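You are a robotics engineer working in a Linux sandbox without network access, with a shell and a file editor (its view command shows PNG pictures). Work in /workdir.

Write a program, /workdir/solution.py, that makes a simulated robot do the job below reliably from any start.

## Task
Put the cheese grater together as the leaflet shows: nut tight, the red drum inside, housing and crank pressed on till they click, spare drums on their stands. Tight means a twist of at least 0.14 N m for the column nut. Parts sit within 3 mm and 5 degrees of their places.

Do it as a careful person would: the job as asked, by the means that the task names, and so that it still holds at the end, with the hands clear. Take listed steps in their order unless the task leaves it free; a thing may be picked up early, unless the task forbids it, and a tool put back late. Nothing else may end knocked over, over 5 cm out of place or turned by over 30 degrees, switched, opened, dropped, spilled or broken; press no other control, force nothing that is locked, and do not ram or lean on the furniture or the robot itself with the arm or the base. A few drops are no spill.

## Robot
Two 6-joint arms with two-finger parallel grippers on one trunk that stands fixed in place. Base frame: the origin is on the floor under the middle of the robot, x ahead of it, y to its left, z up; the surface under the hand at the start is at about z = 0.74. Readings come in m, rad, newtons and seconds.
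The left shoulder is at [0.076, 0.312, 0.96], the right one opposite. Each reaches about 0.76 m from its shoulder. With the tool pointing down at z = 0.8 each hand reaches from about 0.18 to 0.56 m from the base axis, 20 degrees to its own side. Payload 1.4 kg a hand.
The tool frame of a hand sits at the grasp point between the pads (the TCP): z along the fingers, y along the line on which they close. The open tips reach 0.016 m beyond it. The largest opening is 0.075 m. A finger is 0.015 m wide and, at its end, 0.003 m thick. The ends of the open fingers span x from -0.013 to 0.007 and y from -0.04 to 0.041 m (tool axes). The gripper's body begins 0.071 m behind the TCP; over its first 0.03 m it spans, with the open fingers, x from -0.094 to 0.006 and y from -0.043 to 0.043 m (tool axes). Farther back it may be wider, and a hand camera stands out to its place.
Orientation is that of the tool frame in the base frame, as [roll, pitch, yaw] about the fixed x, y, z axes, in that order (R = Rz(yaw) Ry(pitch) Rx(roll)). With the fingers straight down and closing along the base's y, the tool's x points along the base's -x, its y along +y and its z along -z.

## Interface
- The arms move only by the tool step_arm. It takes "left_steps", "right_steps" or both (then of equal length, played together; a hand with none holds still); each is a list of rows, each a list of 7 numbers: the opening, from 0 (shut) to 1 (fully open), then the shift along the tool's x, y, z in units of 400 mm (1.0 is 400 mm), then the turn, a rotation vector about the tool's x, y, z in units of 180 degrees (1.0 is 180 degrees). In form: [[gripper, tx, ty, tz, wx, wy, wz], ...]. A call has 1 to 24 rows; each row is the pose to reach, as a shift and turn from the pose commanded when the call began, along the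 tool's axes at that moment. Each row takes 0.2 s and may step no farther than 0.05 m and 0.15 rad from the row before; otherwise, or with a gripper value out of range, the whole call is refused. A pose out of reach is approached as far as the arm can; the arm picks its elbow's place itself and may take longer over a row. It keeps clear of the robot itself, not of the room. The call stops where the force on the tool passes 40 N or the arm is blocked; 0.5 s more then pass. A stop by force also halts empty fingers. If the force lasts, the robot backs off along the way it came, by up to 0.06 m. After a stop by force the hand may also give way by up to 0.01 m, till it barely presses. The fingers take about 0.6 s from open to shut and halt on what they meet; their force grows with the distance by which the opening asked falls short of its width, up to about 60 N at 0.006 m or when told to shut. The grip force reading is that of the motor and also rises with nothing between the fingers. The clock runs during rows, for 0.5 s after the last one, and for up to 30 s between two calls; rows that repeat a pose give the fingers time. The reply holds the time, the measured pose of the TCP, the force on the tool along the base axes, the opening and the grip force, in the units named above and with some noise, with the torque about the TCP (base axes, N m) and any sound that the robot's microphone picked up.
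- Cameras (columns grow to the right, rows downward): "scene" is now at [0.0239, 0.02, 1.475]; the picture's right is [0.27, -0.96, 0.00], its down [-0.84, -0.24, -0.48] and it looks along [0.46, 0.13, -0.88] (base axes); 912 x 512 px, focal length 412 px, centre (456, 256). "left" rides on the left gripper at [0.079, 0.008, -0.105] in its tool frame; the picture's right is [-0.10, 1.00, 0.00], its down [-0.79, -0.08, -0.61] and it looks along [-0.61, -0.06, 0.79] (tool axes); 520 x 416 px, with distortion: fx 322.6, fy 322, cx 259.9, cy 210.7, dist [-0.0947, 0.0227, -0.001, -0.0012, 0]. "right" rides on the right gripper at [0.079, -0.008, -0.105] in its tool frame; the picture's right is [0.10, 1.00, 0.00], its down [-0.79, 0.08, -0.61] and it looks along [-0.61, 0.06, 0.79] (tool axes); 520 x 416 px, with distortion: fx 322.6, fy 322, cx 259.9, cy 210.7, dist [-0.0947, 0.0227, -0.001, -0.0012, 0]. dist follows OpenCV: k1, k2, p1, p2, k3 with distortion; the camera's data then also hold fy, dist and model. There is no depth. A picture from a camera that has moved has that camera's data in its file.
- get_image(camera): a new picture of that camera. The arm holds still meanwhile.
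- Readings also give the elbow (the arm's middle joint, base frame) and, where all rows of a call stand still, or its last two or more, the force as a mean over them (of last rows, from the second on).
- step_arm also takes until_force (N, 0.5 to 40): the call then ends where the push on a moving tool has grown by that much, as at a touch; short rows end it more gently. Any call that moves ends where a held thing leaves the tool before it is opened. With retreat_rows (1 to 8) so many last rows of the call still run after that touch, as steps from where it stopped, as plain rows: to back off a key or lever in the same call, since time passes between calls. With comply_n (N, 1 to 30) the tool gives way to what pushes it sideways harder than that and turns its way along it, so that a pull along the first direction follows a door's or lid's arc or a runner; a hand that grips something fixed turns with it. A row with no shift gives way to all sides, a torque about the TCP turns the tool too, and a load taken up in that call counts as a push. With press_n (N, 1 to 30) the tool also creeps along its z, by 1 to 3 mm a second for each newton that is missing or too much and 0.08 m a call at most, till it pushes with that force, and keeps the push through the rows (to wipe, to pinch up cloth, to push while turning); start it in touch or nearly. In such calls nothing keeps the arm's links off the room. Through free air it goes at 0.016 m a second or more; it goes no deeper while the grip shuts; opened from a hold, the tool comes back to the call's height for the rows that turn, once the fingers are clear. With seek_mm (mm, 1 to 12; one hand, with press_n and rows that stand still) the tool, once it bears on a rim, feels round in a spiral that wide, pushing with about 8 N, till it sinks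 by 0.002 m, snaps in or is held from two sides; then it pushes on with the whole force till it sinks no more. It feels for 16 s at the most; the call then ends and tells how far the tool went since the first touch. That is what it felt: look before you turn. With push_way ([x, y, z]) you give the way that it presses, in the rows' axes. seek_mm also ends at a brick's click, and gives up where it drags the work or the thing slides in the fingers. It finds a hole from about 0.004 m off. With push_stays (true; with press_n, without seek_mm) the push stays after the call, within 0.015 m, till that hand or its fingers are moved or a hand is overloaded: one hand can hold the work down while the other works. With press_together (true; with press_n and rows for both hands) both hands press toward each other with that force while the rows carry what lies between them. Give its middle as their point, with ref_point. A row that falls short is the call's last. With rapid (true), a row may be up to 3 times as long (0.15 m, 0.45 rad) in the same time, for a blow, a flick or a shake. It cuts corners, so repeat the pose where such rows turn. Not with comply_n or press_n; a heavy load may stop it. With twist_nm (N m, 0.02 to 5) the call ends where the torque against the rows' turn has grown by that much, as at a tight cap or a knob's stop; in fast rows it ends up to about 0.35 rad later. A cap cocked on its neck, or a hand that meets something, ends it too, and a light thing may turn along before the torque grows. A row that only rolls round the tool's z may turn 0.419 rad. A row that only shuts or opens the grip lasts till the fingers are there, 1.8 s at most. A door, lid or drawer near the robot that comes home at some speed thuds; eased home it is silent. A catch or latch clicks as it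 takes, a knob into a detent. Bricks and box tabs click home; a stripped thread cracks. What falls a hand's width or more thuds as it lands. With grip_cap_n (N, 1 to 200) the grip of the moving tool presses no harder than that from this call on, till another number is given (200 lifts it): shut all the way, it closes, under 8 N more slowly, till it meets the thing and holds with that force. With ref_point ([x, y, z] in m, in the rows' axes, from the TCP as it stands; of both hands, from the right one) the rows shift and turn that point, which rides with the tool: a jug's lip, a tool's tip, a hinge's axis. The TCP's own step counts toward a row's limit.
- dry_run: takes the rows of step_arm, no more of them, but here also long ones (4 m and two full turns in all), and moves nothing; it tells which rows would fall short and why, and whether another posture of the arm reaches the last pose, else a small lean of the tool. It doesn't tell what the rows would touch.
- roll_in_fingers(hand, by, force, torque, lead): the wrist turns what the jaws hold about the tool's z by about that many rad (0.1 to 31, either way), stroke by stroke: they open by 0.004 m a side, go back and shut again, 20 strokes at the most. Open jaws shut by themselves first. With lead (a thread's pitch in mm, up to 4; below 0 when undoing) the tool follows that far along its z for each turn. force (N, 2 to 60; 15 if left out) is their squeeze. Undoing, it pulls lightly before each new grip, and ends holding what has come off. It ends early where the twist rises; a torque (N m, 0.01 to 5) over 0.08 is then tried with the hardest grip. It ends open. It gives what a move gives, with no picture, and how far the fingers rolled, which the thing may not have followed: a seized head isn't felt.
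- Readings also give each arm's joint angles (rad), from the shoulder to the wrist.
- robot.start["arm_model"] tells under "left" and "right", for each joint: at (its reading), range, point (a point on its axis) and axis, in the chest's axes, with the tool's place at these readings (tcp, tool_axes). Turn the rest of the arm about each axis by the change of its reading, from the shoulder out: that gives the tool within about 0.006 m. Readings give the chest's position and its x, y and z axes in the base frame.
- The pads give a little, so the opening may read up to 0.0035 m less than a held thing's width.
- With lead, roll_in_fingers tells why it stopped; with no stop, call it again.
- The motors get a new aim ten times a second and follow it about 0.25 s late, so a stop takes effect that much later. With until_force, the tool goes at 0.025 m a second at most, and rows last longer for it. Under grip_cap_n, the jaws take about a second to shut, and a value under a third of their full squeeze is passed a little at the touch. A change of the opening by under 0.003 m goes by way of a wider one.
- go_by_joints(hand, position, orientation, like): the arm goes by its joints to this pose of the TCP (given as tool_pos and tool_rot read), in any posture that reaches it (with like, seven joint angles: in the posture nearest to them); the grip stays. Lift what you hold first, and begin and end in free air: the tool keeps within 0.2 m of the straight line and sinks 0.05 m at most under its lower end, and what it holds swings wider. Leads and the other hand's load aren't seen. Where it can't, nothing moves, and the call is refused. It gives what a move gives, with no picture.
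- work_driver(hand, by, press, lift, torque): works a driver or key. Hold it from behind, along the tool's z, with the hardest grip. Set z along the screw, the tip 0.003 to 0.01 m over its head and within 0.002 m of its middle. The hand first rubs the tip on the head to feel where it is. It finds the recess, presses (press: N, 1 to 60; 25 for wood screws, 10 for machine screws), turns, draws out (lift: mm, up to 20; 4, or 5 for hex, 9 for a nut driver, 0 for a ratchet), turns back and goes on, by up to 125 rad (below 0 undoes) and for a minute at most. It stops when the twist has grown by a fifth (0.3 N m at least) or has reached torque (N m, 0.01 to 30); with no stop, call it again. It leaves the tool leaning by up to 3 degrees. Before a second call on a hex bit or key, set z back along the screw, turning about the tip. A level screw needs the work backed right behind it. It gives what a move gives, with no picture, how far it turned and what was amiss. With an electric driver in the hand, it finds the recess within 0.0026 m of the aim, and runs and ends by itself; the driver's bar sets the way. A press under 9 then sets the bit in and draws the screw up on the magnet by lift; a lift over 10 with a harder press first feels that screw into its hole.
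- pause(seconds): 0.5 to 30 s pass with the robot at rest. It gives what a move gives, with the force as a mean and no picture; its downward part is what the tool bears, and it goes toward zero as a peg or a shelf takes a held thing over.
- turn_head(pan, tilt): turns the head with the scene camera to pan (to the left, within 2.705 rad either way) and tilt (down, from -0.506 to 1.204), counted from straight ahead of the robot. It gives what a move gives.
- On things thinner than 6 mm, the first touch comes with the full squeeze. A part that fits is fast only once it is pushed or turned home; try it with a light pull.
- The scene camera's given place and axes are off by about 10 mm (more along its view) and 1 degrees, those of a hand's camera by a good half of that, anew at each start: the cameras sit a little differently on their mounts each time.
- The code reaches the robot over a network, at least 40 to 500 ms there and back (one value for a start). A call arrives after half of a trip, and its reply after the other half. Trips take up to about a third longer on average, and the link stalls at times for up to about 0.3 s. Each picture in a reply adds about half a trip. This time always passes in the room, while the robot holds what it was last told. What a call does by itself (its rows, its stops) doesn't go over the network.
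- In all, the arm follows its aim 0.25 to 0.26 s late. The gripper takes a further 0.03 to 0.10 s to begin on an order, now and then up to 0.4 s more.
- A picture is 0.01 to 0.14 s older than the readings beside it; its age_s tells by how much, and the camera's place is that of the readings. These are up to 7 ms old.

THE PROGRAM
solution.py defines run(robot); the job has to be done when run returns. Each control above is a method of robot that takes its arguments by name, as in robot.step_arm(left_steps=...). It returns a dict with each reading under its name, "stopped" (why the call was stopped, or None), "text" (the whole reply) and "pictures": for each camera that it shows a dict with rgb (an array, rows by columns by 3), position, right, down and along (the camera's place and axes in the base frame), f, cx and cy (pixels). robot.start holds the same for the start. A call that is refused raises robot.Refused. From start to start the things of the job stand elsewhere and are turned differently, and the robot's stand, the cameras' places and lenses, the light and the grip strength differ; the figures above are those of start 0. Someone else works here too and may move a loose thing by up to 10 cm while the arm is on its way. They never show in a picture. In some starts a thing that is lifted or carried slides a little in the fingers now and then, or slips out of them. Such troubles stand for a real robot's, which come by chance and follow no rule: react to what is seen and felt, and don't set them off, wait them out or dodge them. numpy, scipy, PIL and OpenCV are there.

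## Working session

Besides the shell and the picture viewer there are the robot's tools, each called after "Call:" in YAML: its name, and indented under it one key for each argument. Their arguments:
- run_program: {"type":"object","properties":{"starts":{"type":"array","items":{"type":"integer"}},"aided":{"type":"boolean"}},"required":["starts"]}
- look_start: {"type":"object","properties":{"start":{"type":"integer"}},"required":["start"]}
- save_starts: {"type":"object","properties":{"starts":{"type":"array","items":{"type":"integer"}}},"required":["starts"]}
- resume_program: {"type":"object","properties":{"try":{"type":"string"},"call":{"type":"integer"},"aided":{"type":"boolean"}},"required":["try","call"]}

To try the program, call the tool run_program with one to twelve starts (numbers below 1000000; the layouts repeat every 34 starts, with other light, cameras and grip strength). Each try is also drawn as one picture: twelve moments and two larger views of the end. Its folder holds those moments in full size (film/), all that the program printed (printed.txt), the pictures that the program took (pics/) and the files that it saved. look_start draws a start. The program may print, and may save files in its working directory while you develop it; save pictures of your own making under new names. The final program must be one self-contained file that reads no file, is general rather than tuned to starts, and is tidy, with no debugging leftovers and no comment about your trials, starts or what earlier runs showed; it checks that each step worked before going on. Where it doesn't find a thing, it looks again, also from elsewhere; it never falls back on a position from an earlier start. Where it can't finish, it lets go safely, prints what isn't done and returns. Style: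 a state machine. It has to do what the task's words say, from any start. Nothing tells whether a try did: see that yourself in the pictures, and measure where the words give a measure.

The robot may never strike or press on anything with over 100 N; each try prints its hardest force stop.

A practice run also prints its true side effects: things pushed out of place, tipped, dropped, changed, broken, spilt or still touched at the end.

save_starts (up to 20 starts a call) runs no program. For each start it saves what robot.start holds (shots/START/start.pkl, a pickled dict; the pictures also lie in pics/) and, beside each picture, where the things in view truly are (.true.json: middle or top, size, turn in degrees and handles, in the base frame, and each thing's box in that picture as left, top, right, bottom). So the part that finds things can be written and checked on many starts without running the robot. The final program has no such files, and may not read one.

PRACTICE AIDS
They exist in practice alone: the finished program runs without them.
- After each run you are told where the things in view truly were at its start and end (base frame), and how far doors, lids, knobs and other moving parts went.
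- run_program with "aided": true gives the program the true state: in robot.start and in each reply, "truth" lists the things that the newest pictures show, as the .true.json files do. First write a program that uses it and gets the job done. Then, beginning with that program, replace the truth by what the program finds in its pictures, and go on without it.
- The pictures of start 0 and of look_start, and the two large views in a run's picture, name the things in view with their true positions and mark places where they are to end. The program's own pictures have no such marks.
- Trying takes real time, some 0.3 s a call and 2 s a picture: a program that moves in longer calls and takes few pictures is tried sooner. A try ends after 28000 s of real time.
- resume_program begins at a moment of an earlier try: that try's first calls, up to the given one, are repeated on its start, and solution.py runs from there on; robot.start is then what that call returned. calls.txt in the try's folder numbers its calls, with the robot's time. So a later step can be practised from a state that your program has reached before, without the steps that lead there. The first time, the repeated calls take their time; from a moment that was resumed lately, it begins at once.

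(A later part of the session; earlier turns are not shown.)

```bash
cd /workdir; cat src/e_belief.py src/f_track.py src/g_body.py
```

```text
# ----------------------------------------------------------------------------
# What is known of the arms, the cameras and the things: one Kalman filter
# ----------------------------------------------------------------------------

class Belief:
    """The joint covariance of all estimates; each owner keeps and corrects its own values."""

    def __init__(self):
        self.cov = np.zeros((0, 0))
        self.owners = []

    def enrol(self, owner, cov):
        owner.slot = slice(len(self.cov), len(self.cov) + len(cov))
        self.cov = block_diag(self.cov, cov) if len(self.cov) else cov
        self.owners.append(owner)

    def rows(self, slot):
        return np.eye(len(self.cov))[slot]

    def doubt(self, J):
        return J @ self.cov @ J.T

    def redefine(self, slot, J, noise):
        """The errors in a slot become J times the present errors, plus noise."""
        across = J @ self.cov
        self.cov[slot], self.cov[:, slot] = across, across.T
        self.cov[slot, slot] = across @ J.T + noise

    def learn(self, J, H, b):
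        """Takes in a measurement of J times the errors, given by its normal equations."""
        gain = self.cov @ J.T @ np.linalg.inv(np.eye(len(H)) + H @ self.doubt(J))
        step = gain @ b
        self.cov = self.cov - gain @ H @ J @ self.cov
        self.cov = (self.cov + self.cov.T) / 2
        for owner in self.owners:
            owner.correct(step[owner.slot])


class Frame:
    """An estimated pose, in the room or riding on another frame."""

    def __init__(self, belief, parent, local, cov):
        self.belief, self.parent, self.local = belief, parent, local
        belief.enrol(self, cov)

    @property
    def T(self):
        return self.local if self.parent is None else self.parent.T @ self.local

    def correct(self, step):
        self.local = nudged(self.local, step)

    def slopes(self):
        """How this frame moves in the room with each error."""
        own = self.belief.rows(self.slot)
        if self.parent is None:
            return own
        P = self.parent.T
        return both(P) @ own + carry(P[:3, :3] @ self.local[:3, 3]) @ self.parent.slopes()

    def seen_from(self, other):
        """This frame's pose in the axes of another, and how that moves with each error."""
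        if other is None:
            return self.T, self.slopes()
        A, B = other.T, self.T
        return inv(A) @ B, both(A).T @ (self.slopes() - carry(B[:3, 3] - A[:3, 3]) @ other.slopes())

    def ride_on(self, parent):
        self.local, J = self.seen_from(parent)
        self.parent = parent
        self.belief.redefine(self.slot, J, 0)

    def put(self, parent, local, cov):
        self.parent, self.local = parent, local
        self.belief.redefine(self.slot, 0 * self.belief.rows(self.slot), cov)

    def slack(self, cov, about):
        """What an unseen motion, given in the axes of the pose `about` and around its origin, adds to the doubt."""
        about = about if self.parent is None else inv(self.parent.T) @ about
        A = carry(self.local[:3, 3] - about[:3, 3]) @ both(about)
        return A @ cov @ A.T

    def loosen(self, cov, about):
        self.belief.cov[self.slot, self.slot] += self.slack(cov, about)


class Lens:
    """The errors, in pixels, of a camera's stated focal length and centre."""

    def __init__(self, belief):
        self.error = np.zeros(3)
        belief.enrol(self, np.eye(3))

    def correct(self, step):
        self.error = self.error + step


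class Camera(Frame):
    """A camera's place on its mount, its lens, and the colour that the board has in its pictures."""

    def __init__(self, belief, name, parent, local, cov):
        super().__init__(belief, parent, local, cov)
        self.name, self.lens, self.cast = name, Lens(belief), np.array([5.0, 0.27, 0.49])


class Tool(Frame):
    """Where a hand truly is, given the motor readings: joint zeros, sag, play and the stand."""

    ZERO = np.array([14, 14, 14, 35, 30, 35]) * 1e-3
    SAG, SAG_DOUBT = np.array([[0, 1, 1.5, 4, 4, 4], [0, 1, 1.5, 4, 4, 4]]) * 1e-3
    PLAY, PLAY_DOUBT = np.array([[0, 1, 1, 2, 2, 2], [0, 1, 1, 2, 2, 2]]) * 1e-3
    WOBBLE = np.array([1.0, 0.7, 0.7, 1.5, 2.0, 2.0]) * 1e-3

    def __init__(self, belief, chain, q):
        self.belief, self.chain, self.q = belief, chain, q
        self.terms = np.array([np.zeros(6), self.SAG, self.PLAY, np.zeros(6)])
        self.foot = pose(chain.points[0])
        doubts = np.r_[self.ZERO, self.SAG_DOUBT, self.PLAY_DOUBT, self.WOBBLE]
        belief.enrol(self, block_diag(spread(8, 0.6), np.diag(doubts ** 2)))
        self.parent, self.local = None, self.place(q)

    @property
    def stand(self):
        return self.foot @ pose(-self.chain.points[0])

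    def factors(self, q):
        """What the terms of each joint's error are multiplied by: 1, gravity's torque, its sign, 1."""
        links = self.chain.links(q)
        joints = np.array([apply(T, p) for T, p in zip(links, self.chain.points)])
        axes = np.array([T[:3, :3] @ a for T, a in zip(links, self.chain.axes)])
        hand = apply(links[5] @ self.chain.home, [-0.04, 0, -0.11])
        torque = np.zeros(6)
        for weight, at, borne_by in ((12, joints[2], 2), (9, joints[3], 3), (5, joints[4], 4), (10, hand, 6)):
            lever = at - joints
            torque[:borne_by] += weight * (axes[:, 1] * lever[:, 0] - axes[:, 0] * lever[:, 1])[:borne_by]
        return np.array([np.ones(6), torque, np.tanh(torque / 0.05), np.ones(6)])

    def bend(self, q):
        return (self.terms * self.factors(q)).sum(0)

    def place(self, q):
        return self.stand @ self.chain.forward(q + self.bend(q))

    def joints_for(self, T):
        """The readings at which the hand truly stands at T."""
        bent = self.chain.inverse(inv(self.stand) @ T)[0][0]
        return bent - self.bend(bent - self.bend(bent))

    def correct(self, step):
        self.foot = nudged(self.foot, step[:6])
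        self.terms = self.terms + step[6:].reshape(4, 6)
        self.local = self.place(self.q)

    def slopes(self):
        J = both(self.foot) @ self.chain.jacobian(self.q + self.bend(self.q))
        own = np.hstack([carry(self.T[:3, 3] - self.foot[:3, 3])] + [J * f for f in self.factors(self.q)])
        return own @ self.belief.rows(self.slot)

    def follow(self, q):
        """Takes new readings; what was learnt of the unsteady part fades as the joints move."""
        keep = np.exp(-norm(q - self.q) / 0.5) * (1 - 0.3 * np.tanh(np.abs(q - self.q) / 0.01))
        slot = slice(self.slot.stop - 6, self.slot.stop)
        self.belief.redefine(slot, keep[:, None] * self.belief.rows(slot), np.diag((1 - keep ** 2) * self.WOBBLE ** 2))
        self.terms[3] *= keep
        self.q, self.local = q, self.place(q)


# ----------------------------------------------------------------------------
# Fitting a shape to the edges in a picture
# ----------------------------------------------------------------------------

class Contour:
    """The edge points that a shape shows when it stands at A in a camera's axes."""

    def __init__(self, view, kind, A, screens=(), most=320):
        mesh = kind.mesh
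        self.view, self.pitch = view, 3.0
        per_pixel = max(norm(apply(A, mesh.middle)), 0.1) / view.focal[0]
        i, rim = mesh.outline(inv(A)[:3, 3], self.pitch * per_pixel)
        pts = apply(A, mesh.points[i])
        keep = view.shows(view.project(pts)) & (pts[:, 2] > 0.02)
        if keep.sum() > 2 * most:
            self.pitch = max(self.pitch, mesh.spacing / per_pixel) * keep.sum() / (2 * most)
            few = mesh.rank[i] < mesh.spacing / (self.pitch * per_pixel)
            i, rim, pts, keep = i[few], rim[few], pts[few], keep[few]
        bare = ~mesh.hides(A, pts)
        keep &= bare
        for screen, B in screens:
            keep[keep] = ~screen.hides(B, pts[keep])
        self.points, self.tangents, self.rim = mesh.points[i[keep]], mesh.tangents[i[keep]], rim[keep]
        self.count, self.share = int(keep.sum()), keep.sum() / max(bare.sum(), 1)

    def pixels(self, A):
        """Where the points fall in the picture, and the directions across the contour there."""
        pts = apply(A, self.points)
        uv = self.view.project(pts)
        along = unit(self.view.project(pts + 1e-4 * self.tangents @ A[:3, :3].T) - uv)
        return uv, along[:, ::-1] * [1, -1]

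    def slopes(self, A):
        """How each pixel moves with the shape's shift and turn and with the lens errors."""
        pts = apply(A, self.points)
        uv = self.view.project(pts)
        shift = np.moveaxis(self.view.project(pts + 1e-5 * np.eye(3)[:, None]) - uv, 0, 2) / 1e-5
        turn = np.cross((pts - A[:3, 3])[:, None], shift)
        zoom = ((uv - self.view.centre) / self.view.focal)[..., None]
        return np.concatenate([shift, turn, zoom, np.broadcast_to(np.eye(2), (len(uv), 2, 2))], 2)


def paint_pixels(view, kind, A, screens=()):
    """Pixels at which a shape that stands at A in the camera's axes shows its own colour."""
    pts, normals = kind.paint
    pts = apply(A, pts[(normals * unit(inv(A)[:3, 3] - pts)).sum(1) > 0.25])
    pts = pts[view.shows(view.project(pts)) & (pts[:, 2] > 0.02)]
    for screen, B in [(kind.mesh, A), *screens]:
        pts = pts[~screen.hides(B, pts)]
    return view.project(pts)


class Fit:
    """The pose near a guess that best explains a picture's edges, and how well it does."""

    FEWEST = 14

    def __init__(self, view, kind, guess, doubt, screens=()):
        self.view, self.kind, self.guess, self.screens = view, kind, guess, screens
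        self.doubt = doubt if len(doubt) == 9 else block_diag(doubt, np.zeros((3, 3)))
        self.step, self.quality = np.zeros(9), 0.0
        self.contour = Contour(view, kind, guess, screens)
        if not self.visible:
            return
        slopes = self.contour.slopes(guess)
        blur = np.sqrt(np.einsum("nai,ij,naj->", slopes, self.doubt, slopes) / (2 * len(slopes)))
        if blur > 2.5:
            self.search(slopes)
        for sigma in (3.5, 2.3, 1.5, 1.0) if blur > 2 else (2.3, 1.5, 1.0) if blur > 1 else (1.5, 1.0):
            if self.step.any():
                self.contour = Contour(view, kind, self.A, screens)
            if self.visible:
                self.refine(sigma)

    @property
    def A(self):
        return nudged(self.guess, self.step[:6])

    @property
    def visible(self):
        return self.contour.count >= self.FEWEST

    def search(self, slopes):
        """Tries shifts in the picture, together with the most doubtful other motions."""
        mean = slopes.mean(0)
        cov = mean @ self.doubt @ mean.T + np.eye(2)
        follow = self.doubt @ mean.T @ np.linalg.inv(cov)
        sizes, ways = np.linalg.eigh(self.doubt - follow @ mean @ self.doubt)
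        root = ways * np.sqrt(np.maximum(sizes, 0))
        _, sizes, ways = np.linalg.svd((slopes - mean).reshape(-1, 9) @ root / np.sqrt(len(slopes)), False)
        counts = np.minimum(np.round(sizes[:3] * 0.45), (4, 2, 1)).astype(int)
        trials = np.stack(np.meshgrid(*[np.arange(-n, n + 1) * 2.4 / (n + 0.7) for n in counts]), -1).reshape(-1, 3)
        reach = int(min(3.2 * np.sqrt(cov.diagonal().max()), 60))
        shifts = square(reach, 2 if reach < 30 else 3)
        far = (shifts @ np.linalg.inv(cov) * shifts).sum(1)
        shifts, far = shifts[far < 12], far[far < 12]
        best, stride = -np.inf, 1 + self.contour.count // 200
        for trial in trials[(trials ** 2).sum(1) < 7]:
            step = root @ ways[:3].T @ trial
            uv, normal = self.contour.pixels(nudged(self.guess, step[:6]))
            score = self.view.match(uv[::stride], normal[::stride], shifts) - 0.004 * (far + trial @ trial)
            if score.max() > best:
                best, self.step = score.max(), step + follow @ shifts[score.argmax()]

    def refine(self, sigma):
        A, start = self.A, self.step
        uv, normal = self.contour.pixels(A)
        J = np.einsum("na,nai->ni", normal, self.contour.slopes(A))
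        offsets, strengths = self.view.edges_across(uv, normal, int(2.5 * sigma + 2))
        beside = rivals(uv, normal, self.contour.pitch)
        drawn = np.r_[start[:6], 0, 0, 0]
        for _ in range(4):
            miss, trust = pull(offsets - (J @ (self.step - drawn))[:, None], strengths, beside, sigma)
            weighted = J.T * (trust / sigma ** 2)
            self.H, self.b = weighted @ J, weighted @ (1.3 * miss + J @ self.step)
            self.step = self.doubt @ np.linalg.solve(np.eye(9) + self.H @ self.doubt, self.b)
        offsets = offsets - (J @ (self.step - drawn))[:, None]
        self.quality = float((strengths * np.exp(-0.5 * offsets ** 2)).max(1).mean())

    def evidence(self):
        """The normal equations of the fit, weakened by what the shape's model cannot be trusted for."""
        middle = apply(self.A, self.contour.points.mean(0))
        away = carry(self.A[:3, 3] - middle) @ both(frame_z(middle))
        floor = away @ spread(0.1 + norm(middle) * np.array([0.6, 0.6, 4.0]), np.array([0.35, 0.35, 0.15])) @ away.T
        soften = np.linalg.inv(np.eye(9) + self.H @ block_diag(floor, np.zeros((3, 3))))
        return soften @ self.H, soften @ self.b

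    def surprise(self):
        """Squared number of deviations by which the fit disagrees with the guess."""
        H, b = self.evidence()
        step = np.linalg.lstsq(H[:6, :6], b[:6], rcond=1e-7)[0]
        return float(step @ np.linalg.solve(np.eye(9) + H @ self.doubt, b)[:6])


# ----------------------------------------------------------------------------
# The robot's own shape; the hand is given in mm in the tool's axes
# ----------------------------------------------------------------------------

OPEN = 0.075
MOUNTS = {"left": pose([0.079, 0.0078, -0.104], rot([-0.497, -0.5477, 1.6017])),
          "right": pose([0.079, -0.0078, -0.1045], rot([-0.5335, -0.4845, 1.415]))}
FINGER_SECTIONS = [  # z, back x, front x at the pad, front x at the outside, thickness
    (-66, -90, 16, 8, 24), (-56, -88, 15, 8, 21.5), (-48, -68, 14, 8, 19), (-30, -45, 12, 7.5, 13.5),
    (-3, -22, 8.5, 7, 5.5), (16, -6, 6, 5.5, 2.6)]


def finger_mesh(margin=1.3):
    sections = FINGER_SECTIONS + [(16 + margin, 0, 0, 0, 0)]
    rings = [[(front + margin, -margin, z), (outer + margin, thick + margin, z),
              (back - margin, thick + margin, z), (back - margin, -margin, z)]
             for z, back, front, outer, thick in sections]
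    return Mesh([(np.array(rings) * MM, "sharp")], 0.05)


def finger_beads():
    """Points on a finger's pad and outside, each with the room (mm) that it wants around it."""
    sections, beads = np.array(FINGER_SECTIONS, float), []
    for z in (15.5, 9, 1, -9, -20, -33, -47, -62):
        back, front, outer, thick = (np.interp(z, sections[:, 0], column) for column in sections[:, 1:].T)
        room = 1 + (16 - z) * 0.07
        for share in np.linspace(0, 1, 2 + int((front - back) // 22)):
            beads += [(back + share * (front - back), 0, z, room), (back + share * (outer - back), thick, z, room)]
    return np.array(beads) * MM


def hand_beads(widths):
    """Balls that cover the hand at some openings: their middles for each opening, and their radii."""
    beads = np.vstack([FINGER_BEADS, FINGER_BEADS * [1, -1, 1, 1], PALM_BEADS])
    side = np.r_[np.ones(len(FINGER_BEADS)), -np.ones(len(FINGER_BEADS)), np.zeros(len(PALM_BEADS))]
    return beads[:, :3] + np.reshape(widths, (-1, 1, 1)) / 2 * side[:, None] * EY, beads[:, 3]


FINGER_BEADS = finger_beads()
PALM_BEADS = MM * np.array(
    [(x, y, -80, 20) for x in (-82, -44, -6) for y in (-40, -14, 14, 40)]
    + [(-44, 0, z, 42) for z in (-115, -145)] + [(-44, 0, -175, 52)]
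    + [(x, 0, -122, 14) for x in (10, 32, 54)] + [(87, 0, -119, 29)])
FINGER = finger_mesh()
PALM = Mesh([block(50, 52, 1, -86, -64, (-44, 0, 0)), block(31, 31, 25, -200, -86, (-44, 0, 0))], 0.05)
STALK = Mesh([block(46, 7, 1, -130, -114, (32, 0, 0)), block(15, 14, 1, -136, -104, (87, 0, 0))], 0.05)
LIMB = Mesh([block(72, 72, 55, -65, 325)], 0.05)
DECK = Kind([block(130, 440, 1, 820, 880, (45, 0, 0))], [Solid(116, 420, 0, 740, 882, (45, 0, 0))], spacing=50)


class Arm:
    """One arm: its readings, its commanded pose, its estimated true pose and its camera."""

    def __init__(self, belief, hand, start):
        self.hand = hand
        self.chain = Chain(start["arm_model"][hand], np.round(start["chest position"], 3))
        self.tool = Tool(belief, self.chain, np.array(start[hand + "_joint angles"])[Chain.USED])
        self.camera = Camera(belief, hand, self.tool, MOUNTS[hand], spread(4.5, 0.5))
        self.load, self.load_width = None, 0.0
        self.read(start)
        self.aim, self.opening, self.anchored = self.q, OPEN, False
        self.drag, self.lead = np.zeros((2, 6)), np.zeros(6)

    @property
    def holding(self):
        return self.load is not None and self.width > 0.5 * self.load_width

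    def read(self, reply):
        """Takes the joint angles from a reply, refined by the finer reading of the tool's pose."""
        q = np.array(reply[self.hand + "_joint angles"])[Chain.USED]
        T = pose(reply[self.hand + "_tool_pos"], Rotation.from_euler("xyz", reply[self.hand + "_tool_rot"]).as_matrix())
        J = self.chain.jacobian(q)
        self.q = q + J.T @ np.linalg.solve(J @ J.T + spread(0.05, 0.012) / 1e-3 ** 2, gap(self.chain.forward(q), T))
        self.width = reply[self.hand + "_grip_width"]
        self.tool.follow(self.q)

    def solve(self, T):
        """Rough readings for a stack of true tool poses, and the room left to the joints' limits."""
        q = self.chain.inverse(inv(self.tool.stand) @ T)
        shifted_q = q[0] - self.tool.terms[0]
        return shifted_q, np.minimum(q[1], np.minimum(shifted_q - self.chain.low, self.chain.high - shifted_q).min(1))

    def beads(self, T, q, widths):
        """Balls that cover hand and forearm in a stack of postures, and their radii."""
        middles, radii = hand_beads(widths)
        elbow, wrist = (apply(self.tool.stand, p)[:, None] for p in self.chain.elbow_and_wrist(q))
        limb = wrist + (elbow - wrist) * np.linspace(0, 1, 6)[:, None]
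        return np.concatenate([apply(T, middles), limb], 1), np.r_[radii, np.full(6, 0.052)]

    def meshes(self, fingers_only):
        T = self.tool.T
        meshes = [(FINGER, T @ np.diag([1, side, 1, 1]) @ pose(EY * self.width / 2)) for side in (1, -1)]
        if fingers_only:
            return meshes
        joints = [apply(self.tool.stand @ link, p) for link, p in zip(self.chain.links(self.q), self.chain.points)]
        limbs = [(LIMB, pose(a, frame_z(b - a))) for a, b in zip(joints[1:3], joints[2:4])]
        return meshes + limbs + [(PALM, T), (STALK, T)]
```

```bash
cd /workdir; cat src/h_world.py; sed -n 28,58p src/c_view.py
```

```text
# ----------------------------------------------------------------------------
# The room as the cameras show it
# ----------------------------------------------------------------------------

SEARCH_ORDER = ["red drum", "green drum", "blue drum", "pusher", "cup", "nut", "crank", "housing", "column", "chute"]
SLIDE = spread(np.array([1, 1, 0]), np.array([0, 0, 0.4]))
SHOVE = spread(np.array([8, 8, 0]), np.array([0, 0, 6]))


class Thing(Frame):
    """A part or a fixture. It is known once found, and seated once it has been fitted."""

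    def __init__(self, belief, name, kind, colour=PALE):
        super().__init__(belief, None, np.eye(4), spread(0, 0))
        self.name, self.kind, self.colour = name, kind, colour
        self.known = self.seated = False

    @property
    def middle(self):
        return apply(self.T, self.kind.mesh.middle)


class World:
    """Finds things in pictures and keeps their poses, and the arms' errors, up to date."""

    HAND_ROWS, CLARITY = 336, 0.42

    def __init__(self, start):
        self.belief = Belief()
        self.arms = [Arm(self.belief, hand, start) for hand in HANDS]
        self.head = Camera(self.belief, "scene", None, np.eye(4), spread(0, 0))
        self.base, self.board = Thing(self.belief, "base", BASE, GREY), Thing(self.belief, "board", BOARD)
        self.leaflet = Thing(self.belief, "leaflet", LEAFLET)
        self.table = np.array([[0.12, -0.85], [0.9, 0.85]])
        self.clutter = np.zeros((0, 2))
        self.shaft_turn = 0.0
        self.parts = {name: Thing(self.belief, name, step.kind, step.colour) for name, step in KIT.items()}

    @property
    def things(self):
        return [t for t in (self.base, self.board, self.leaflet, *self.parts.values()) if t.known]

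    @property
    def loose(self):
        return [self.parts[name] for name in SEARCH_ORDER if self.parts[name].parent is None]

    def other(self, arm):
        return self.arms[1 - self.arms.index(arm)]

    def support(self, part):
        return self.parts.get(KIT[part.name].support, self.base)

    def seat(self, part):
        """Where a part belongs, in the axes of its support."""
        step = KIT[part.name]
        return inv(KIT[step.support].seat) @ step.seat if step.support in KIT else step.seat

    def home(self, part):
        return self.support(part).T @ self.seat(part)

    def way(self, part):
        return self.base.T[:3, :3] @ KIT[part.name].way

    def nearest_home(self, part):
        """Of the poses in which a part is at its place, the one that is nearest to it."""
        D, fold = inv(self.home(part)) @ part.T, 0 if part.kind is CRANK else part.kind.fold
        roll = np.arctan2(D[1, 0] - D[0, 1], D[0, 0] + D[1, 1])
        return self.home(part) @ pose(R=rot(EZ * (roll - wrap(fold * roll) / fold if fold else roll)))

    def misfit(self, part):
        """By how many mm and degrees a part is off its place."""
        T = self.nearest_home(part)
        return norm(apply(T, part.kind.mesh.middle) - part.middle) / MM, norm(gap(T, part.T)[3:]) / DEG

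    def engaged(self, part):
        """Whether a part has entered its seat."""
        d, way = gap(part.T, self.nearest_home(part)), self.way(part)
        entered = -0.012 < d[:3] @ way < KIT[part.name].stroke - 2 * MM
        return entered and norm(np.cross(d[:3], way)) < 5 * MM and norm(d[3:]) < 10 * DEG

    def fix(self, part):
        part.ride_on(self.support(part))
        part.seated = True

    def bare(self, pts):
        """How far points on the board are from its blocks and cradles."""
        return cKDTree(self.clutter).query(pts[:, :2])[0] if len(self.clutter) else np.ones(len(pts))

    def aim_head(self, picture):
        axes = np.column_stack([picture["right"], picture["down"], picture["along"]])
        self.head.local = pose(picture["position"], Rotation.from_matrix(axes).as_matrix())
        self.head.loosen(spread(np.array([7, 7, 14]), 0.8), self.head.T)

    def view(self, camera, picture):
        return View.of(picture, camera, None if camera is self.head else self.HAND_ROWS)

    def screens(self, camera, thing=None):
        """The meshes that may hide a thing from a camera, in that camera's axes."""
        meshes = [(t.kind.mesh, shifted(t.T, -3 * MM * EZ * (t is self.board))) for t in self.things
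                  if t is not thing and t.colour != CLEAR]
        meshes += [pair for arm in self.arms for pair in arm.meshes(arm.camera is camera)]
        back = inv(camera.T)
        return [(mesh, back @ T) for mesh, T in meshes + [(DECK.mesh, np.eye(4))]]

    def floor(self, pts):
        """Height of what lies under some points."""
        layers = [t.kind.solids[0].beside(apply(inv(t.T), pts)) < 0 for t in (self.board, self.base)]
        return TABLE + 12 * MM * np.sum(layers, 0)

    def ground(self, thing, p):
        """How the ground may bear a thing near a point: pairs of a tilt and the height of its lowest point."""
        if thing.name not in KIT:
            return [(np.eye(3), TABLE + 14 * MM * (thing is self.base))]
        ring = np.array([rot(EZ * k * np.pi / 12) @ EX for k in range(24)])
        heights = self.floor(p + thing.kind.mesh.radius * ring)
        downhill = (heights.mean() - heights) @ ring
        propped = (rot(16 * DEG * np.cross(EZ, unit(downhill))), heights.min())
        return [(np.eye(3), self.floor(p))] + [propped] * (norm(downhill) > MM)

    def fit(self, view, thing, slack):
        A, J = thing.seen_from(view.camera)
        J = np.vstack([J, self.belief.rows(view.camera.lens.slot)])
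        doubt = self.belief.doubt(J) + J[:, thing.slot] @ slack @ J[:, thing.slot].T
        return Fit(view, thing.kind, A, doubt, self.screens(view.camera, thing)), J

    def likeness(self, view, colour):
        """How much each pixel looks like a colour, from 0 to 1."""
        light, red, yellow = view.colours()
        if colour not in (PALE, CLEAR, DARK):
            return np.exp(-0.5 * (((red - colour[0]) / colour[2]) ** 2 + ((yellow - colour[1]) / colour[3]) ** 2))
        plain = ramp(red, -0.4, -0.3) * ramp(np.abs(yellow - 1.8 * red), 0.4, 0.25)
        if colour == DARK:
            return plain * ramp(light, -0.45, -0.85) * ramp(red, 0.12, 0.02)
        if colour == PALE:
            return plain * ramp(red, -0.02, -0.08) * ramp(light, -1.3, -0.8)
        return plain * ramp(red + 0.08 * self.over_board(view, 0.012), 0.065, 0.03) * ramp(red, -0.18, -0.12)

    def over_board(self, view, margin):
        back = inv(self.board.T)
        return view.mask(TABLE + 0.02, lambda p: BOARD.solids[0].beside(apply(back, p)) < margin).astype(np.float32)

    def painted(self, view, thing, fit):
        """How much of a fitted shape has the thing's colour."""
        if thing.colour in (PALE, CLEAR, GREY):
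            return 1.0
        uv = paint_pixels(view, thing.kind, fit.A, fit.screens)
        return float(sample(self.likeness(view, thing.colour), uv).mean()) if len(uv) > 5 else 1.0

    def track(self, view, thing, motions=(), about=None):
        """Learns from a thing where it is expected, or where one of some unseen motions has taken it.

        True: seen; False: not there; None: out of sight.
        """
        slack = spread(0, 0)
        fit, J = self.fit(view, thing, slack)
        for wider in (thing.slack(motion, about) for motion in motions):
            other = self.fit(view, thing, wider)[0]
            if other.quality > fit.quality + 0.05:
                fit, slack = other, wider
        if not fit.visible or (fit.contour.share < 0.3 and fit.contour.count < 120):
            return None
        if fit.quality < self.CLARITY or fit.surprise() > 40 or self.painted(view, thing, fit) < 0.15:
            return False
        before = view.camera.lens.error
        self.belief.cov[thing.slot, thing.slot] += slack
        thing.sighting = fit.quality
        self.belief.learn(J, *fit.evidence())
        change = view.camera.lens.error - before
        view.focal, view.centre = view.focal + change[0], view.centre + change[1:]
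        return True

    def shaft_vote(self, view):
        """What a view tells of the red drum's hexagon: a complex number whose angle is six times its turn."""
        drum = self.parts["red drum"]
        T = inv(view.T) @ pose(drum.T[:3, 3], frame_z(drum.T[:3, 2], self.home(drum)[:3, 0]))
        turns, screens = np.arange(12) * np.pi / 36, self.screens(view.camera, drum)
        fits = [Fit(view, SHAFT, T @ pose(R=rot(EZ * turn)), spread(0.6, 0), screens) for turn in turns]
        return np.mean([fit.quality for fit in fits] * np.exp(6j * turns))

    def follow_crank(self, view):
        """Once on its shaft, the crank swings down by its own weight; this finds how far it has got."""
        crank = self.parts["crank"]
        fall = np.arctan2(-crank.T[2, 1], -crank.T[2, 0])
        if abs(fall) < 10 * DEG or not self.engaged(crank) or any(arm.load is crank for arm in self.arms):
            return
        A, screens = inv(view.T) @ crank.T, self.screens(view.camera, crank)
        doubt = both(A) @ spread(1.5, np.array([1, 1, 5])) @ both(A).T
        rolls = [pose(R=rot(EZ * roll)) for roll in np.sign(fall) * np.arange(0, abs(fall) + 0.4, 0.2)]
        fits = [Fit(view, CRANK, A @ roll, doubt, screens) for roll in rolls]
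        crank.local = crank.local @ rolls[np.argmax([max(fit.quality - 0.35, 0) * fit.contour.count for fit in fits])]
        crank.loosen(spread(0, 5 * EZ), crank.T)

    def balance(self, view):
        """Takes the board's wood as this camera's reference for colours."""
        grid = np.stack(np.meshgrid(np.linspace(-0.41, 0.41, 50), np.linspace(-0.15, 0.14, 20), 0.012), -1)
        pts = apply(inv(view.T) @ self.board.T, grid.reshape(-1, 3))
        pts = pts[view.shows(view.project(pts)) & (pts[:, 2] > 0)]
        for mesh, T in self.screens(view.camera, self.board):
            pts = pts[~mesh.hides(T, pts)]
        if len(pts) > 60:
            view.camera.cast = np.median(sample(view.tone, view.project(pts)), 0)

    def open_ground(self, view, thing, near=None, reach=0.0):
        """Mask of the pixels in which a thing that lies on the table could show."""
        low, high = self.table.copy()
        if self.board.known:
            (low if thing is self.leaflet else high)[0] = self.board.T[0, 3] + (0.15 if thing is self.leaflet else 0.25)
        mask = view.mask(TABLE + 0.03, lambda p: ((p[..., :2] > low - 0.02) & (p[..., :2] < high)).all(-1))
        if near is not None:
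            mask &= view.mask(near[2], lambda p: np.linalg.norm(p - near, axis=2) < reach + 1.5 * thing.kind.mesh.radius)
        for mesh, T in self.screens(view.camera, thing):
            if mesh is not BOARD.mesh and (mesh is not BASE.mesh or thing.colour == PALE):
                corners = apply(T, mesh.vertices)[mesh.triangles]
                for triangle in np.round(view.project(corners[corners[..., 2].min(1) > 0.01])).astype(np.int32):
                    cv2.fillConvexPoly(mask, triangle, 0)
        return mask

    def sightings(self, view, thing, near=None, reach=0.0):
        """Scored poses of a thing lying on the table, from patches of its colour and from its outline."""
        kind = thing.kind
        far = norm(near - view.T[:3, 3]) if near is not None else 1.2 * (view.T[2, 3] - TABLE)
        radius = kind.mesh.radius * view.focal[0] / far
        n = int(np.clip(round(radius / 28), 1, 4))
        view, radius = view.shrunk(n), radius / n
        like = self.likeness(view, thing.colour) * self.open_ground(view, thing, near, reach)
        if thing.name in KIT and near is None:
            like = like * (0.4 + 0.6 * self.over_board(view, 0.08))
        patches = cv2.GaussianBlur(like, (0, 0), 0.35 * radius) - 0.8 * cv2.GaussianBlur(like, (0, 0), radius)
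        peaks, weakest = [] if near is None else [view.pixel(near)], max(0.04, 0.25 * patches.max())
        while len(peaks) < 5 and patches.max() > weakest and (near is None or reach):
            peaks.append(np.array(cv2.minMaxLoc(patches)[3]))
            cv2.circle(patches, peaks[-1].tolist(), int(0.9 * radius), 0, -1)
        screens, back, found = self.screens(view.camera, thing), inv(view.T), []
        shifts = square(int(0.75 * radius) + 2, 2)
        for peak in peaks:
            for (tilt, floor), R in product(self.ground(thing, view.on_plane(peak, TABLE + 0.03)), kind.ways_to_lie()):
                R = tilt @ R
                height = apply(kind.laid(R, EZ, floor), kind.mesh.middle)[2]
                A = back @ kind.laid(R, view.on_plane(peak, height), floor)
                contour, paint = Contour(view, kind, A, screens, 70), paint_pixels(view, kind, A, screens)[:60]
                if contour.count >= 8 and len(paint) >= 5:
                    score = view.match(*contour.pixels(A), shifts) + 0.5 * sample(like, paint + shifts[:, None]).mean(1)
                    place = view.on_plane(peak + shifts[score.argmax()], height)
                    found.append((score.max() * min(1, 0.6 + 0.6 * contour.share), kind.laid(R, place, floor)))
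        return sorted(found, key=lambda pair: -pair[0]), view, like

    def resting_doubt(self, thing, T):
        """How freely a thing may lie, about its middle: on the base or near a step it may be propped up."""
        ground = self.ground(thing, apply(T, thing.kind.mesh.middle))
        if len(ground) > 1 or ground[0][1] > TABLE + 0.02:
            return spread(np.array([7, 7, 6]), np.array([10, 10, 7]))
        slack = 2.0 if thing.name in KIT else 0.0
        return spread(np.array([6, 6, slack]), np.array([slack, slack, 6]))

    def find(self, view, thing, near=None, reach=0.0):
        """Searches a picture for a thing that lies on the table, anywhere or near a point."""
        found, small, like = self.sightings(view, thing, near, reach)
        screens, best = self.screens(view.camera, thing), (self.CLARITY + 0.2, None)
        for T in [T for _, T in found[:8]] + [thing.T] * thing.known:
            middle = apply(T, thing.kind.mesh.middle)
            to_camera = both(view.T).T @ carry(T[:3, 3] - middle)
            doubt = to_camera @ self.resting_doubt(thing, T) @ to_camera.T
            fit = Fit(view, thing.kind, inv(view.T) @ T, doubt, screens)
            paint = paint_pixels(small, thing.kind, fit.A, screens)
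            if fit.visible and len(paint) >= 5 and fit.quality > self.CLARITY:
                score = (fit.quality + 0.6 * sample(like, paint).mean()) * min(1, 0.6 + 0.6 * fit.contour.share)
                usual = (view.T @ fit.A)[2, :3] @ thing.kind.rests[0][2] > 0.9
                best = max(best, (score + 0.04 * usual, view.T @ fit.A), key=lambda pair: pair[0])
        thing.score = best[0]
        if best[1] is None:
            return False
        thing.put(view.camera, inv(view.T) @ best[1], spread(0, 0))
        thing.ride_on(None)
        self.set_down(thing)
        thing.known = True
        self.track(view, thing)
        return True

    def set_down(self, thing):
        thing.loosen(self.resting_doubt(thing, thing.T), pose(thing.middle))

    def find_table(self, view):
        """Finds the corners of the reddish table top around the board."""
        light, red, yellow = view.colours()
        board = self.over_board(view, 0.02).astype(np.uint8)
        wood = ((red > 0.11) & (red < 0.35) & (yellow > 0.1) & (light > -0.55)).astype(np.uint8)
        labels = cv2.connectedComponents(cv2.morphologyEx(wood | board, cv2.MORPH_OPEN, np.ones((7, 7))))[1]
        top = view.on_plane(np.argwhere(labels == np.median(labels[board > 0]))[::20, ::-1], TABLE)
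        self.table = np.percentile(top[:, :2], [0.2, 99.8], axis=0)

    def find_base(self, view):
        """Finds the base, which fixes the room's level, then the board under it and the leaflet."""
        rows = view.tone[view.size[1] // 4:3 * view.size[1] // 4].reshape(-1, 3)
        view.camera.cast = np.array([np.percentile(rows[:, 0], 85), 0.27, 0.49])
        if not self.find(view, self.base):
            return False
        level = frame_z(EZ, self.base.T[:3, 0])
        self.base.put(None, BASE.laid(level, self.base.middle, TABLE + 14 * MM), spread(30 * (EX + EY), 5 * EZ))
        self.board.put(self.base, pose([0, -0.055, -0.012]), spread(4 * (EX + EY), 0.3 * EZ))
        self.base.known = self.board.known = bool(self.track(view, self.base) and self.track(view, self.board))
        if self.base.known:
            self.board.ride_on(None)
            self.balance(view)
            self.find_table(view)
            self.find(view, self.leaflet)
        return self.base.known
        slopes = (cv2.Scharr(smooth, cv2.CV_32F, *order, scale=1 / 32) for order in ((1, 0), (0, 1)))
        self.du, self.dv = (4 * d - 3 * hue * (d * hue).sum(2, keepdims=True) for d in slopes)

    @classmethod
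    def of(cls, picture, camera, rows=None):
        focal = np.array([picture["f"], picture.get("fy", picture["f"])]) + camera.lens.error[0]
        centre = np.array([picture["cx"], picture["cy"]]) - 0.5 + camera.lens.error[1:]
        return cls(np.asarray(picture["rgb"])[:rows], focal, centre, picture.get("dist", [0] * 5), camera)

    def shrunk(self, n):
        if n not in self.smaller:
            w, h = self.size // n
            rgb = cv2.resize(self.rgb[:h * n, :w * n], (int(w), int(h)), interpolation=cv2.INTER_AREA)
            self.smaller[n] = View(rgb, self.focal / n, (self.centre + 0.5) / n - 0.5, self.dist, self.camera)
        return self.smaller[n]

    @property
    def T(self):
        return self.camera.T

    def project(self, pts):
        """Pixels of points given in the camera's axes."""
        pts = np.asarray(pts)
        xy = np.clip(pts[..., :2] / np.maximum(pts[..., 2:], 1e-3), -3, 3)
        x, y = xy[..., 0], xy[..., 1]
        k1, k2, p1, p2, k3 = self.dist
        rr = x * x + y * y
        gain = 1 + rr * (k1 + rr * (k2 + rr * k3))
        return np.stack([x * gain + 2 * p1 * x * y + p2 * (rr + 2 * x * x),
                         y * gain + 2 * p2 * x * y + p1 * (rr + 2 * y * y)], -1) * self.focal + self.centre
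```

```bash
cd /workdir; cat src/i_plan.py
```

```text
# ----------------------------------------------------------------------------
# Planning: clearances, grasps, paths and places to look from
# ----------------------------------------------------------------------------

REST = np.array([-0.7, -0.15, 1.65, 1.3, np.pi / 2, 0])
PARKED = np.array([-1.75, 0.1, 1.76, 1.2, np.pi / 2, 0])
SPARE, NUT_OPENING = 22 * MM, 39 * MM


class Obstacles:
    """The table and a set of solids and balls, to measure clearances against."""

    FAR = 0.04

    def __init__(self, placed, balls=None, table=TABLE):
        self.solids = [(solid, inv(T @ solid.T)) for kind, T in placed for solid in kind.solids]
        self.balls, self.table = balls, table

    @classmethod
    def around(cls, world, arm, skip=(), other_arm=True):
        """All that an arm has to keep clear of, but for what it holds and some things to skip."""
        other = world.other(arm)
        placed = [(t.kind, t.T) for t in world.things if t not in skip and t is not arm.load]
        balls = other.beads(other.tool.T[None], other.q[None], other.width) if other_arm else None
        return cls(placed + [(DECK, arm.tool.stand)], balls)

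    def clearance(self, middles, radii=0.0):
        """For each of a stack of sets of balls, the smallest gap to anything, up to FAR."""
        gaps = np.minimum((middles[..., 2] - radii).min(1) - self.table, self.FAR)
        centre = middles.mean(1)
        extent = (np.linalg.norm(middles - centre[:, None], axis=2) + radii).max(1)
        for solid, back in self.solids:
            near = np.flatnonzero(solid.distance(apply(back, centre)) - extent < gaps)
            if len(near):
                gaps[near] = np.minimum(gaps[near], (solid.distance(apply(back, middles[near])) - radii).min(1))
        if self.balls is not None:
            others, sizes = self.balls[0][0], self.balls[1]
            few = (sizes > 0.01) | (np.arange(len(sizes)) % 5 == 0)
            for ball, size in zip(others[few], np.maximum(sizes[few], 0.012)):
                near = np.flatnonzero(np.linalg.norm(centre - ball, axis=1) - extent - size < gaps)
                if len(near):
                    apart = np.linalg.norm(middles[near] - ball, axis=2) - radii - size
                    gaps[near] = np.minimum(gaps[near], apart.min(1))
        return gaps


def opening_for(width):
    return np.minimum(width + np.minimum(width + 5 * MM, SPARE), OPEN)


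class Grasps:
    """Ways in which the hand can hold a shape; grasps that its symmetry makes alike share a family."""

    def __init__(self, rows):
        self.G, self.widths, self.costs, self.firm, self.family = map(np.array, zip(*rows))
        self.families = self.family.max() + 1

    @classmethod
    def of(cls, kind):
        rows, families, itself = [], {}, Obstacles([(kind, np.eye(4))], table=-1)
        for grip in kind.grips:
            middles, radii = hand_beads([grip.width, grip.width + 8 * MM])
            for heading, lean, flip in product(grip.headings, range(0, 181, kind.lean_step), (0, 1)):
                G = grip.hand(heading, lean, flip)
                alike = (grip, lean, flip, heading % (360 // kind.fold) if kind.fold else 0)
                shut, closing = itself.clearance(apply(G, middles), np.where(radii > 0.01, radii, 0))
                if shut > -0.6 * MM and closing > 3 * MM:
                    rows.append((G, grip.width, grip.cost, grip.firm, families.setdefault(alike, len(families))))
        return cls(rows)

    @classmethod
    def on_rim(cls):
        """Poses in which the half-open fingers bear on the rim of a drum's open end."""
        grip, rows = Grip((0, 0, 0), ANY, 26, 3), []
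        for heading, lean, flip in product(grip.headings, range(100, 181, 10), (0, 1)):
            G = grip.hand(heading, lean, flip)
            beads = apply(G, hand_beads(opening_for(grip.width))[0][0])
            foremost = beads[np.linalg.norm(beads[:, :2], axis=1) < 30 * MM, 2].max()
            rows.append((shifted(G, -foremost * EZ), grip.width, (180 - lean) / 60, True, 0))
        return cls(rows)

    @classmethod
    def held(cls, arm):
        fold = arm.load.kind.fold or 72
        turns = [pose(R=rot(EZ * 2 * np.pi * k / fold)) for k in range(fold)]
        return cls([(turn @ inv(arm.load.local), arm.width, 0.0, True, 0) for turn in turns])


GRASPS = {kind: Grasps.of(kind) for kind in {step.kind for step in KIT.values()}}


def way_out(T):
    """The direction in which a hand leaves a grasp: back and up, in the plane of its fingers."""
    y, z = T[..., :3, 1], T[..., :3, 2]
    return unit(0.8 * (EZ - y * y[..., 2:]) - z)


class Station:
    """A pose at which a part is taken or left, with what each grasp costs there for each arm."""

    def __init__(self, part, T, lift=0.04 * EZ, seat=False):
        self.part, self.T, self.lift, self.seat = part, T, lift, seat
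        self.grasps, self.costs = GRASPS[part.kind], {}

    def assess(self, arm, obstacles, wanted=None, slack=0):
        """Fills in the costs of the grasps of the wanted families, and gives each family's least."""
        grasps = self.grasps
        allowed = grasps.firm & (arm.hand in KIT[self.part.name].hands) | (not self.seat)
        i = np.flatnonzero(allowed if wanted is None else allowed & wanted[grasps.family])
        T = self.T @ grasps.G[i]
        cost = grasps.costs[i] + 1.2 * np.arccos(np.clip(-T[:, 2, 2], -1, 1)) ** 2
        itself = Obstacles([(self.part.kind, self.T)], table=-1)
        checks = [(0, 0, True), (0, 1, False), (0.05, 0, True), (0.025, 0, True), (0, 0, False)]
        for out, lifted, _ in checks[:3]:
            room = arm.solve(shifted(T, out * way_out(T) + lifted * self.lift))[1]
            i, T, cost = (a[room > 0.06 - 0.05 * slack] for a in (i, T, cost + 0.6 * ramp(room, 0.3, 0.06) ** 2))
        for out, lifted, is_open in checks:
            if not len(i):
                break
            there = shifted(T, out * way_out(T) + lifted * self.lift)
            widths = opening_for(grasps.widths[i]) if is_open else grasps.widths[i]
            beads = arm.beads(there, arm.solve(there)[0], widths)
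            clear = obstacles.clearance(*beads)
            cost = cost + 0.35 * ramp(clear, 0.012, 0) ** 2
            if out:
                clear = np.minimum(clear, itself.clearance(*beads) + 2 * MM)
            i, T, cost = (a[clear > -2 * MM * slack] for a in (i, T, cost))
        self.costs[arm] = np.full(len(grasps.G), np.inf)
        self.costs[arm][i] = cost
        least = np.full(grasps.families, np.inf)
        np.minimum.at(least, grasps.family[i], cost)
        return least

    def best(self, arm, family):
        return int(np.argmin(np.where(self.grasps.family == family, self.costs[arm], np.inf)))


class Transfer:
    """One carry: the arm, its grasp in the part's axes, and the station where the part is left."""

    def __init__(self, arm, family, origin, target, cost):
        i = origin.best(arm, family)
        self.arm, self.grasp, self.width = arm, origin.grasps.G[i], origin.grasps.widths[i]
        self.family, self.target, self.cost = family, target, cost


class Planner:
    """Chooses grasps, stopovers, paths and viewpoints."""

    STOPOVER_COST = 3.0

    def __init__(self, world):
        self.world = world
        self.rng = np.random.default_rng(0)

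    def free_spots(self, part, count=6):
        """Well-spread places on the board with room for a part."""
        world = self.world
        inset = part.kind.mesh.radius * 0.75
        x, y = np.arange(-0.43 + inset, 0.43 - inset, 0.015), np.arange(-0.165 + inset, 0.14 - inset, 0.012)
        spots = apply(world.board.T, np.stack(np.meshgrid(x, y, 0.02), -1).reshape(-1, 3))
        others = Obstacles([(t.kind, t.T) for t in world.things if t not in (part, world.board)], table=-1)
        others.FAR = 0.2
        room = np.minimum(others.clearance(spots[:, None]), world.bare(spots)) - inset
        merit = np.where(room > 0.004, np.minimum(room, 0.04) - 0.3 * np.abs(spots[:, 0] - 0.38), -np.inf)
        chosen = []
        while len(chosen) < count and np.isfinite(merit.max()):
            chosen.append(spots[merit.argmax()])
            merit[np.linalg.norm(spots - chosen[-1], axis=1) < 0.09] = -np.inf
        return chosen

    def stopovers(self, part, any_way_up):
        """Stations on the board at which a part can be put down."""
        others = Obstacles([(t.kind, t.T) for t in self.world.things if t is not part])
        ways = [R for R in part.kind.ways_to_lie(30) if any_way_up or R[2] @ part.kind.rests[0][2] > 0.99]
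        poses = [part.kind.laid(R, spot, TABLE + 12 * MM) for spot in self.free_spots(part) for R in ways]
        return [Station(part, T) for T in poses if others.clearance(apply(T, part.kind.hull)[None] + 6 * MM * EZ) > 4 * MM]

    def seats(self, part):
        """The stations at which a part is let go of when it has been fitted."""
        world, step = self.world, KIT[part.name]
        way = world.way(part)
        T = shifted(world.home(part), -step.short * way)
        rolls = world.shaft_turn + np.arange(30, 360, 60) * DEG if part.kind is CRANK else [0]
        return [Station(part, T @ pose(R=rot(EZ * roll)), (step.short - step.stroke - step.hover) * way, True)
                for roll in rolls]

    def placing(self, arm, stations):
        """The best pose at which an arm can leave its load, held as it is, at one of some stations."""
        obstacles, grasps = Obstacles.around(self.world, arm, other_arm=False), Grasps.held(arm)
        for station in stations:
            station.grasps = grasps
        costs = [station.assess(arm, obstacles, slack=1)[0] for station in stations]
        if not np.isfinite(costs).any():
            return None
        station = stations[np.argmin(costs)]
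        return station.T @ grasps.G[station.best(arm, 0)] @ arm.load.local

    def bearing(self, arm, drum):
        """The best pose, in a drum's axes, in which a hand can push it home."""
        station = Station(drum, drum.T, -0.02 * drum.T[:3, 2])
        station.grasps = Grasps.on_rim()
        least = station.assess(arm, Obstacles.around(self.world, arm, [drum]), slack=1)[0]
        return station.grasps.G[station.best(arm, 0)] if np.isfinite(least) else None

    def transfer(self, part, shunned=()):
        """The first carry on the cheapest way to one of a part's seats, with stopovers if need be."""
        arms, families = self.world.arms, GRASPS[part.kind].families
        obstacles = [Obstacles.around(self.world, arm, [part], other_arm=False) for arm in arms]

        def assess(stations, wanted=None):
            masks = [None, None] if wanted is None else wanted.reshape(2, -1)
            return np.array([np.concatenate([s.assess(*entry) for entry in zip(arms, obstacles, masks)])
                             for s in stations]).reshape(len(stations), 2 * families)

        def cheapest(stations, costs):
            if not np.isfinite(costs).any():
                return None
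            k, way = np.unravel_index(costs.argmin(), costs.shape)
            return Transfer(arms[way // families], way % families, origin, stations[k], costs.min())

        origin, seats = Station(part, part.T), self.seats(part)
        take, leave = assess([origin])[0], assess(seats)
        for arm, family in shunned:
            take[arms.index(arm) * families + family] += 1.5
        best = cheapest(seats, take + leave)
        if best is not None and best.cost < take.min() + leave.min() + self.STOPOVER_COST:
            return best
        leave = leave.min(0)
        for thorough in (False, True):
            stops = self.stopovers(part, thorough)
            at = assess(stops, None if thorough else np.isfinite(take) | np.isfinite(leave))
            onward = (at + leave).min(1, initial=np.inf) + self.STOPOVER_COST
            for _ in range(2 * thorough):
                relay = (at + onward[:, None]).min(0, initial=np.inf)
                onward = np.minimum(onward, (at + relay).min(1, initial=np.inf) + self.STOPOVER_COST)
            via = cheapest(stops, take + at + onward[:, None])
            if via is not None or best is not None:
                return min(filter(None, (best, via)), key=lambda t: t.cost)
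        return None

    def stroke(self, nut):
        """The arm, and its hand's poses in the base's axes, that turn the nut farthest in one grip."""
        world, best = self.world, (0, None, None)
        for arm, lean in product(world.arms, np.arange(-50, 56, 2.5)):
            G = pose(12.5 * MM * EZ, rot(EY * (180 - lean) * DEG)) @ pose([1 * MM, 0, -10 * MM])
            poses = np.array([world.seat(nut) @ pose(R=rot(-EZ * turn * DEG)) @ G for turn in range(0, 480, 4)])
            q, room = arm.solve(world.base.T @ poses)
            free = room > 0.03
            if free.any():
                beads = arm.beads(world.base.T @ poses[free], q[free], NUT_OPENING)
                free[free] = Obstacles.around(world, arm, [nut], other_arm=False).clearance(*beads) > -1.5 * MM
            for first, last in np.flatnonzero(np.diff(np.r_[False, free, False])).reshape(-1, 2):
                spare = max(last - first - 28, 0) // 2
                merit = min(last - first, 28) - 1 - 0.03 * abs(lean)
                best = max(best, (merit, arm, poses[first + spare:last - spare]), key=lambda entry: entry[0])
        return best[1:]

    def gaps(self, arm, obstacles, q, width):
        """Clearance of an arm and its load in each of some postures."""
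        T = np.array([arm.tool.stand @ arm.chain.forward(row + arm.tool.terms[0]) for row in q])
        gaps = obstacles.clearance(*arm.beads(T, q, width))
        if arm.load is not None:
            gaps = np.minimum(gaps, obstacles.clearance(apply(T @ arm.load.local, arm.load.kind.hull)))
        return gaps

    def hemmed_in(self, arm):
        return self.gaps(arm, Obstacles.around(self.world, arm), arm.q[None], arm.width)[0] < 8 * MM

    def path(self, arm, goal, width):
        """Postures that lead to the goal's through free air, with as wide a margin as can be had, or None."""
        ways = (self.way(arm, goal, width, margin * MM, wild)
                for margin, wild in ((22, False), (13, False), (13, True), (6, True)))
        return next(filter(None, ways), None)

    def way(self, arm, goal, width, margin, wild):
        obstacles, start = Obstacles.around(self.world, arm), arm.q
        ends = self.gaps(arm, obstacles, np.array([start, goal]), width)
        A, B = arm.tool.T, arm.tool.place(goal)

        def length(a, b):
            return norm((b - a) * [0.4, 0.4, 0.3, 0.25, 0.17, 0.12])

        def free(a, b):
            q = np.linspace(a, b, 2 + int(length(a, b) / 0.018))
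            want = np.minimum(margin, (ends + 7 * margin * np.array([(length(start, r), length(r, goal)) for r in q])).min(1))
            return all((self.gaps(arm, obstacles, q[k::3], width) > want[k::3] - 1.5 * MM).all() for k in range(min(3, len(q))))

        def exits(T, q):
            moves = [h * EZ + back * unit(arm.chain.points[1] - T[:3, 3]) for h, back in
                     ((0.04, 0), (0.09, 0), (0.03, 0.06), (0.1, 0.08), (0.16, 0.03), (0.2, 0.12), (0.05, 0.15))]
            moves += [d * way_out(T) for d in (0.05, 0.11)] + [d * EY + 0.03 * EZ for d in (-0.08, 0.08)]
            if wild:
                moves = self.rng.normal(0, 0.08, (25, 3)) + 0.07 * EZ
            near = arm.solve(np.array([shifted(T, d) for d in moves]))[0]
            near = np.clip(near, arm.chain.low + 0.05, arm.chain.high - 0.05)
            return [row for row in near if row[2] + arm.chain.crook > 0.3 and free(q, row)]

        if free(start, goal):
            return [goal]
        routes = list(product([start] + exits(A, start), [goal] + exits(B, goal)))
        routes += [(a, np.r_[(a[0] + b[0]) / 2, REST[1:3], (a[3:] + b[3:]) / 2], b) for a, b in routes]
        routes.sort(key=lambda r: sum(length(a, b) for a, b in zip([start, *r], [*r, goal])))
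        for route in routes[:250]:
            if all(free(a, b) for a, b in zip(route, route[1:])):
                return [*route, goal]
        return None

    def viewpoints(self, arm, point, far=0.2, prefer=None, subject=()):
        """Postures, best first, from which an arm's camera has a clear view of a point."""
        n = 2500
        heading, dip = self.rng.uniform(-np.pi, np.pi, n), self.rng.uniform(5, 85, n) * DEG
        sight = np.column_stack([np.cos(dip) * np.cos(heading), np.cos(dip) * np.sin(heading), -np.sin(dip)])
        y = unit(np.cross(sight, self.rng.normal(size=(n, 3))))
        distance = far * self.rng.uniform(0.85, 1.7, n)
        T = np.tile(np.eye(4), (n, 1, 1))
        T[:, :3] = np.stack([np.cross(y, sight), y, sight, point - distance[:, None] * sight], 2)
        T = T @ pose(R=rot(-EX * 0.27)) @ inv(arm.camera.local)
        q, room = arm.solve(T)
        cost = 1.5 * distance / far + 0.5 * np.linalg.norm(q - (arm.q + REST) / 2, axis=1) + (prefer(sight) if prefer else 0)
        i = np.flatnonzero(room > 0.1)
        i = i[np.argsort(cost[i])][:500]
        if not len(i):
            return []
        i = i[Obstacles.around(self.world, arm).clearance(*arm.beads(T[i], q[i], OPEN)) > 0.025]
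        if not len(i):
            return []
        line = point - (np.linspace(0.15, 0.9, 14)[:, None] * distance[i, None, None]) * sight[i, None]
        hidden = ramp(Obstacles.around(self.world, arm, subject).clearance(line), 0.012, -0.003)
        return q[i[np.argsort(cost[i] + 3 * hidden)]]
```

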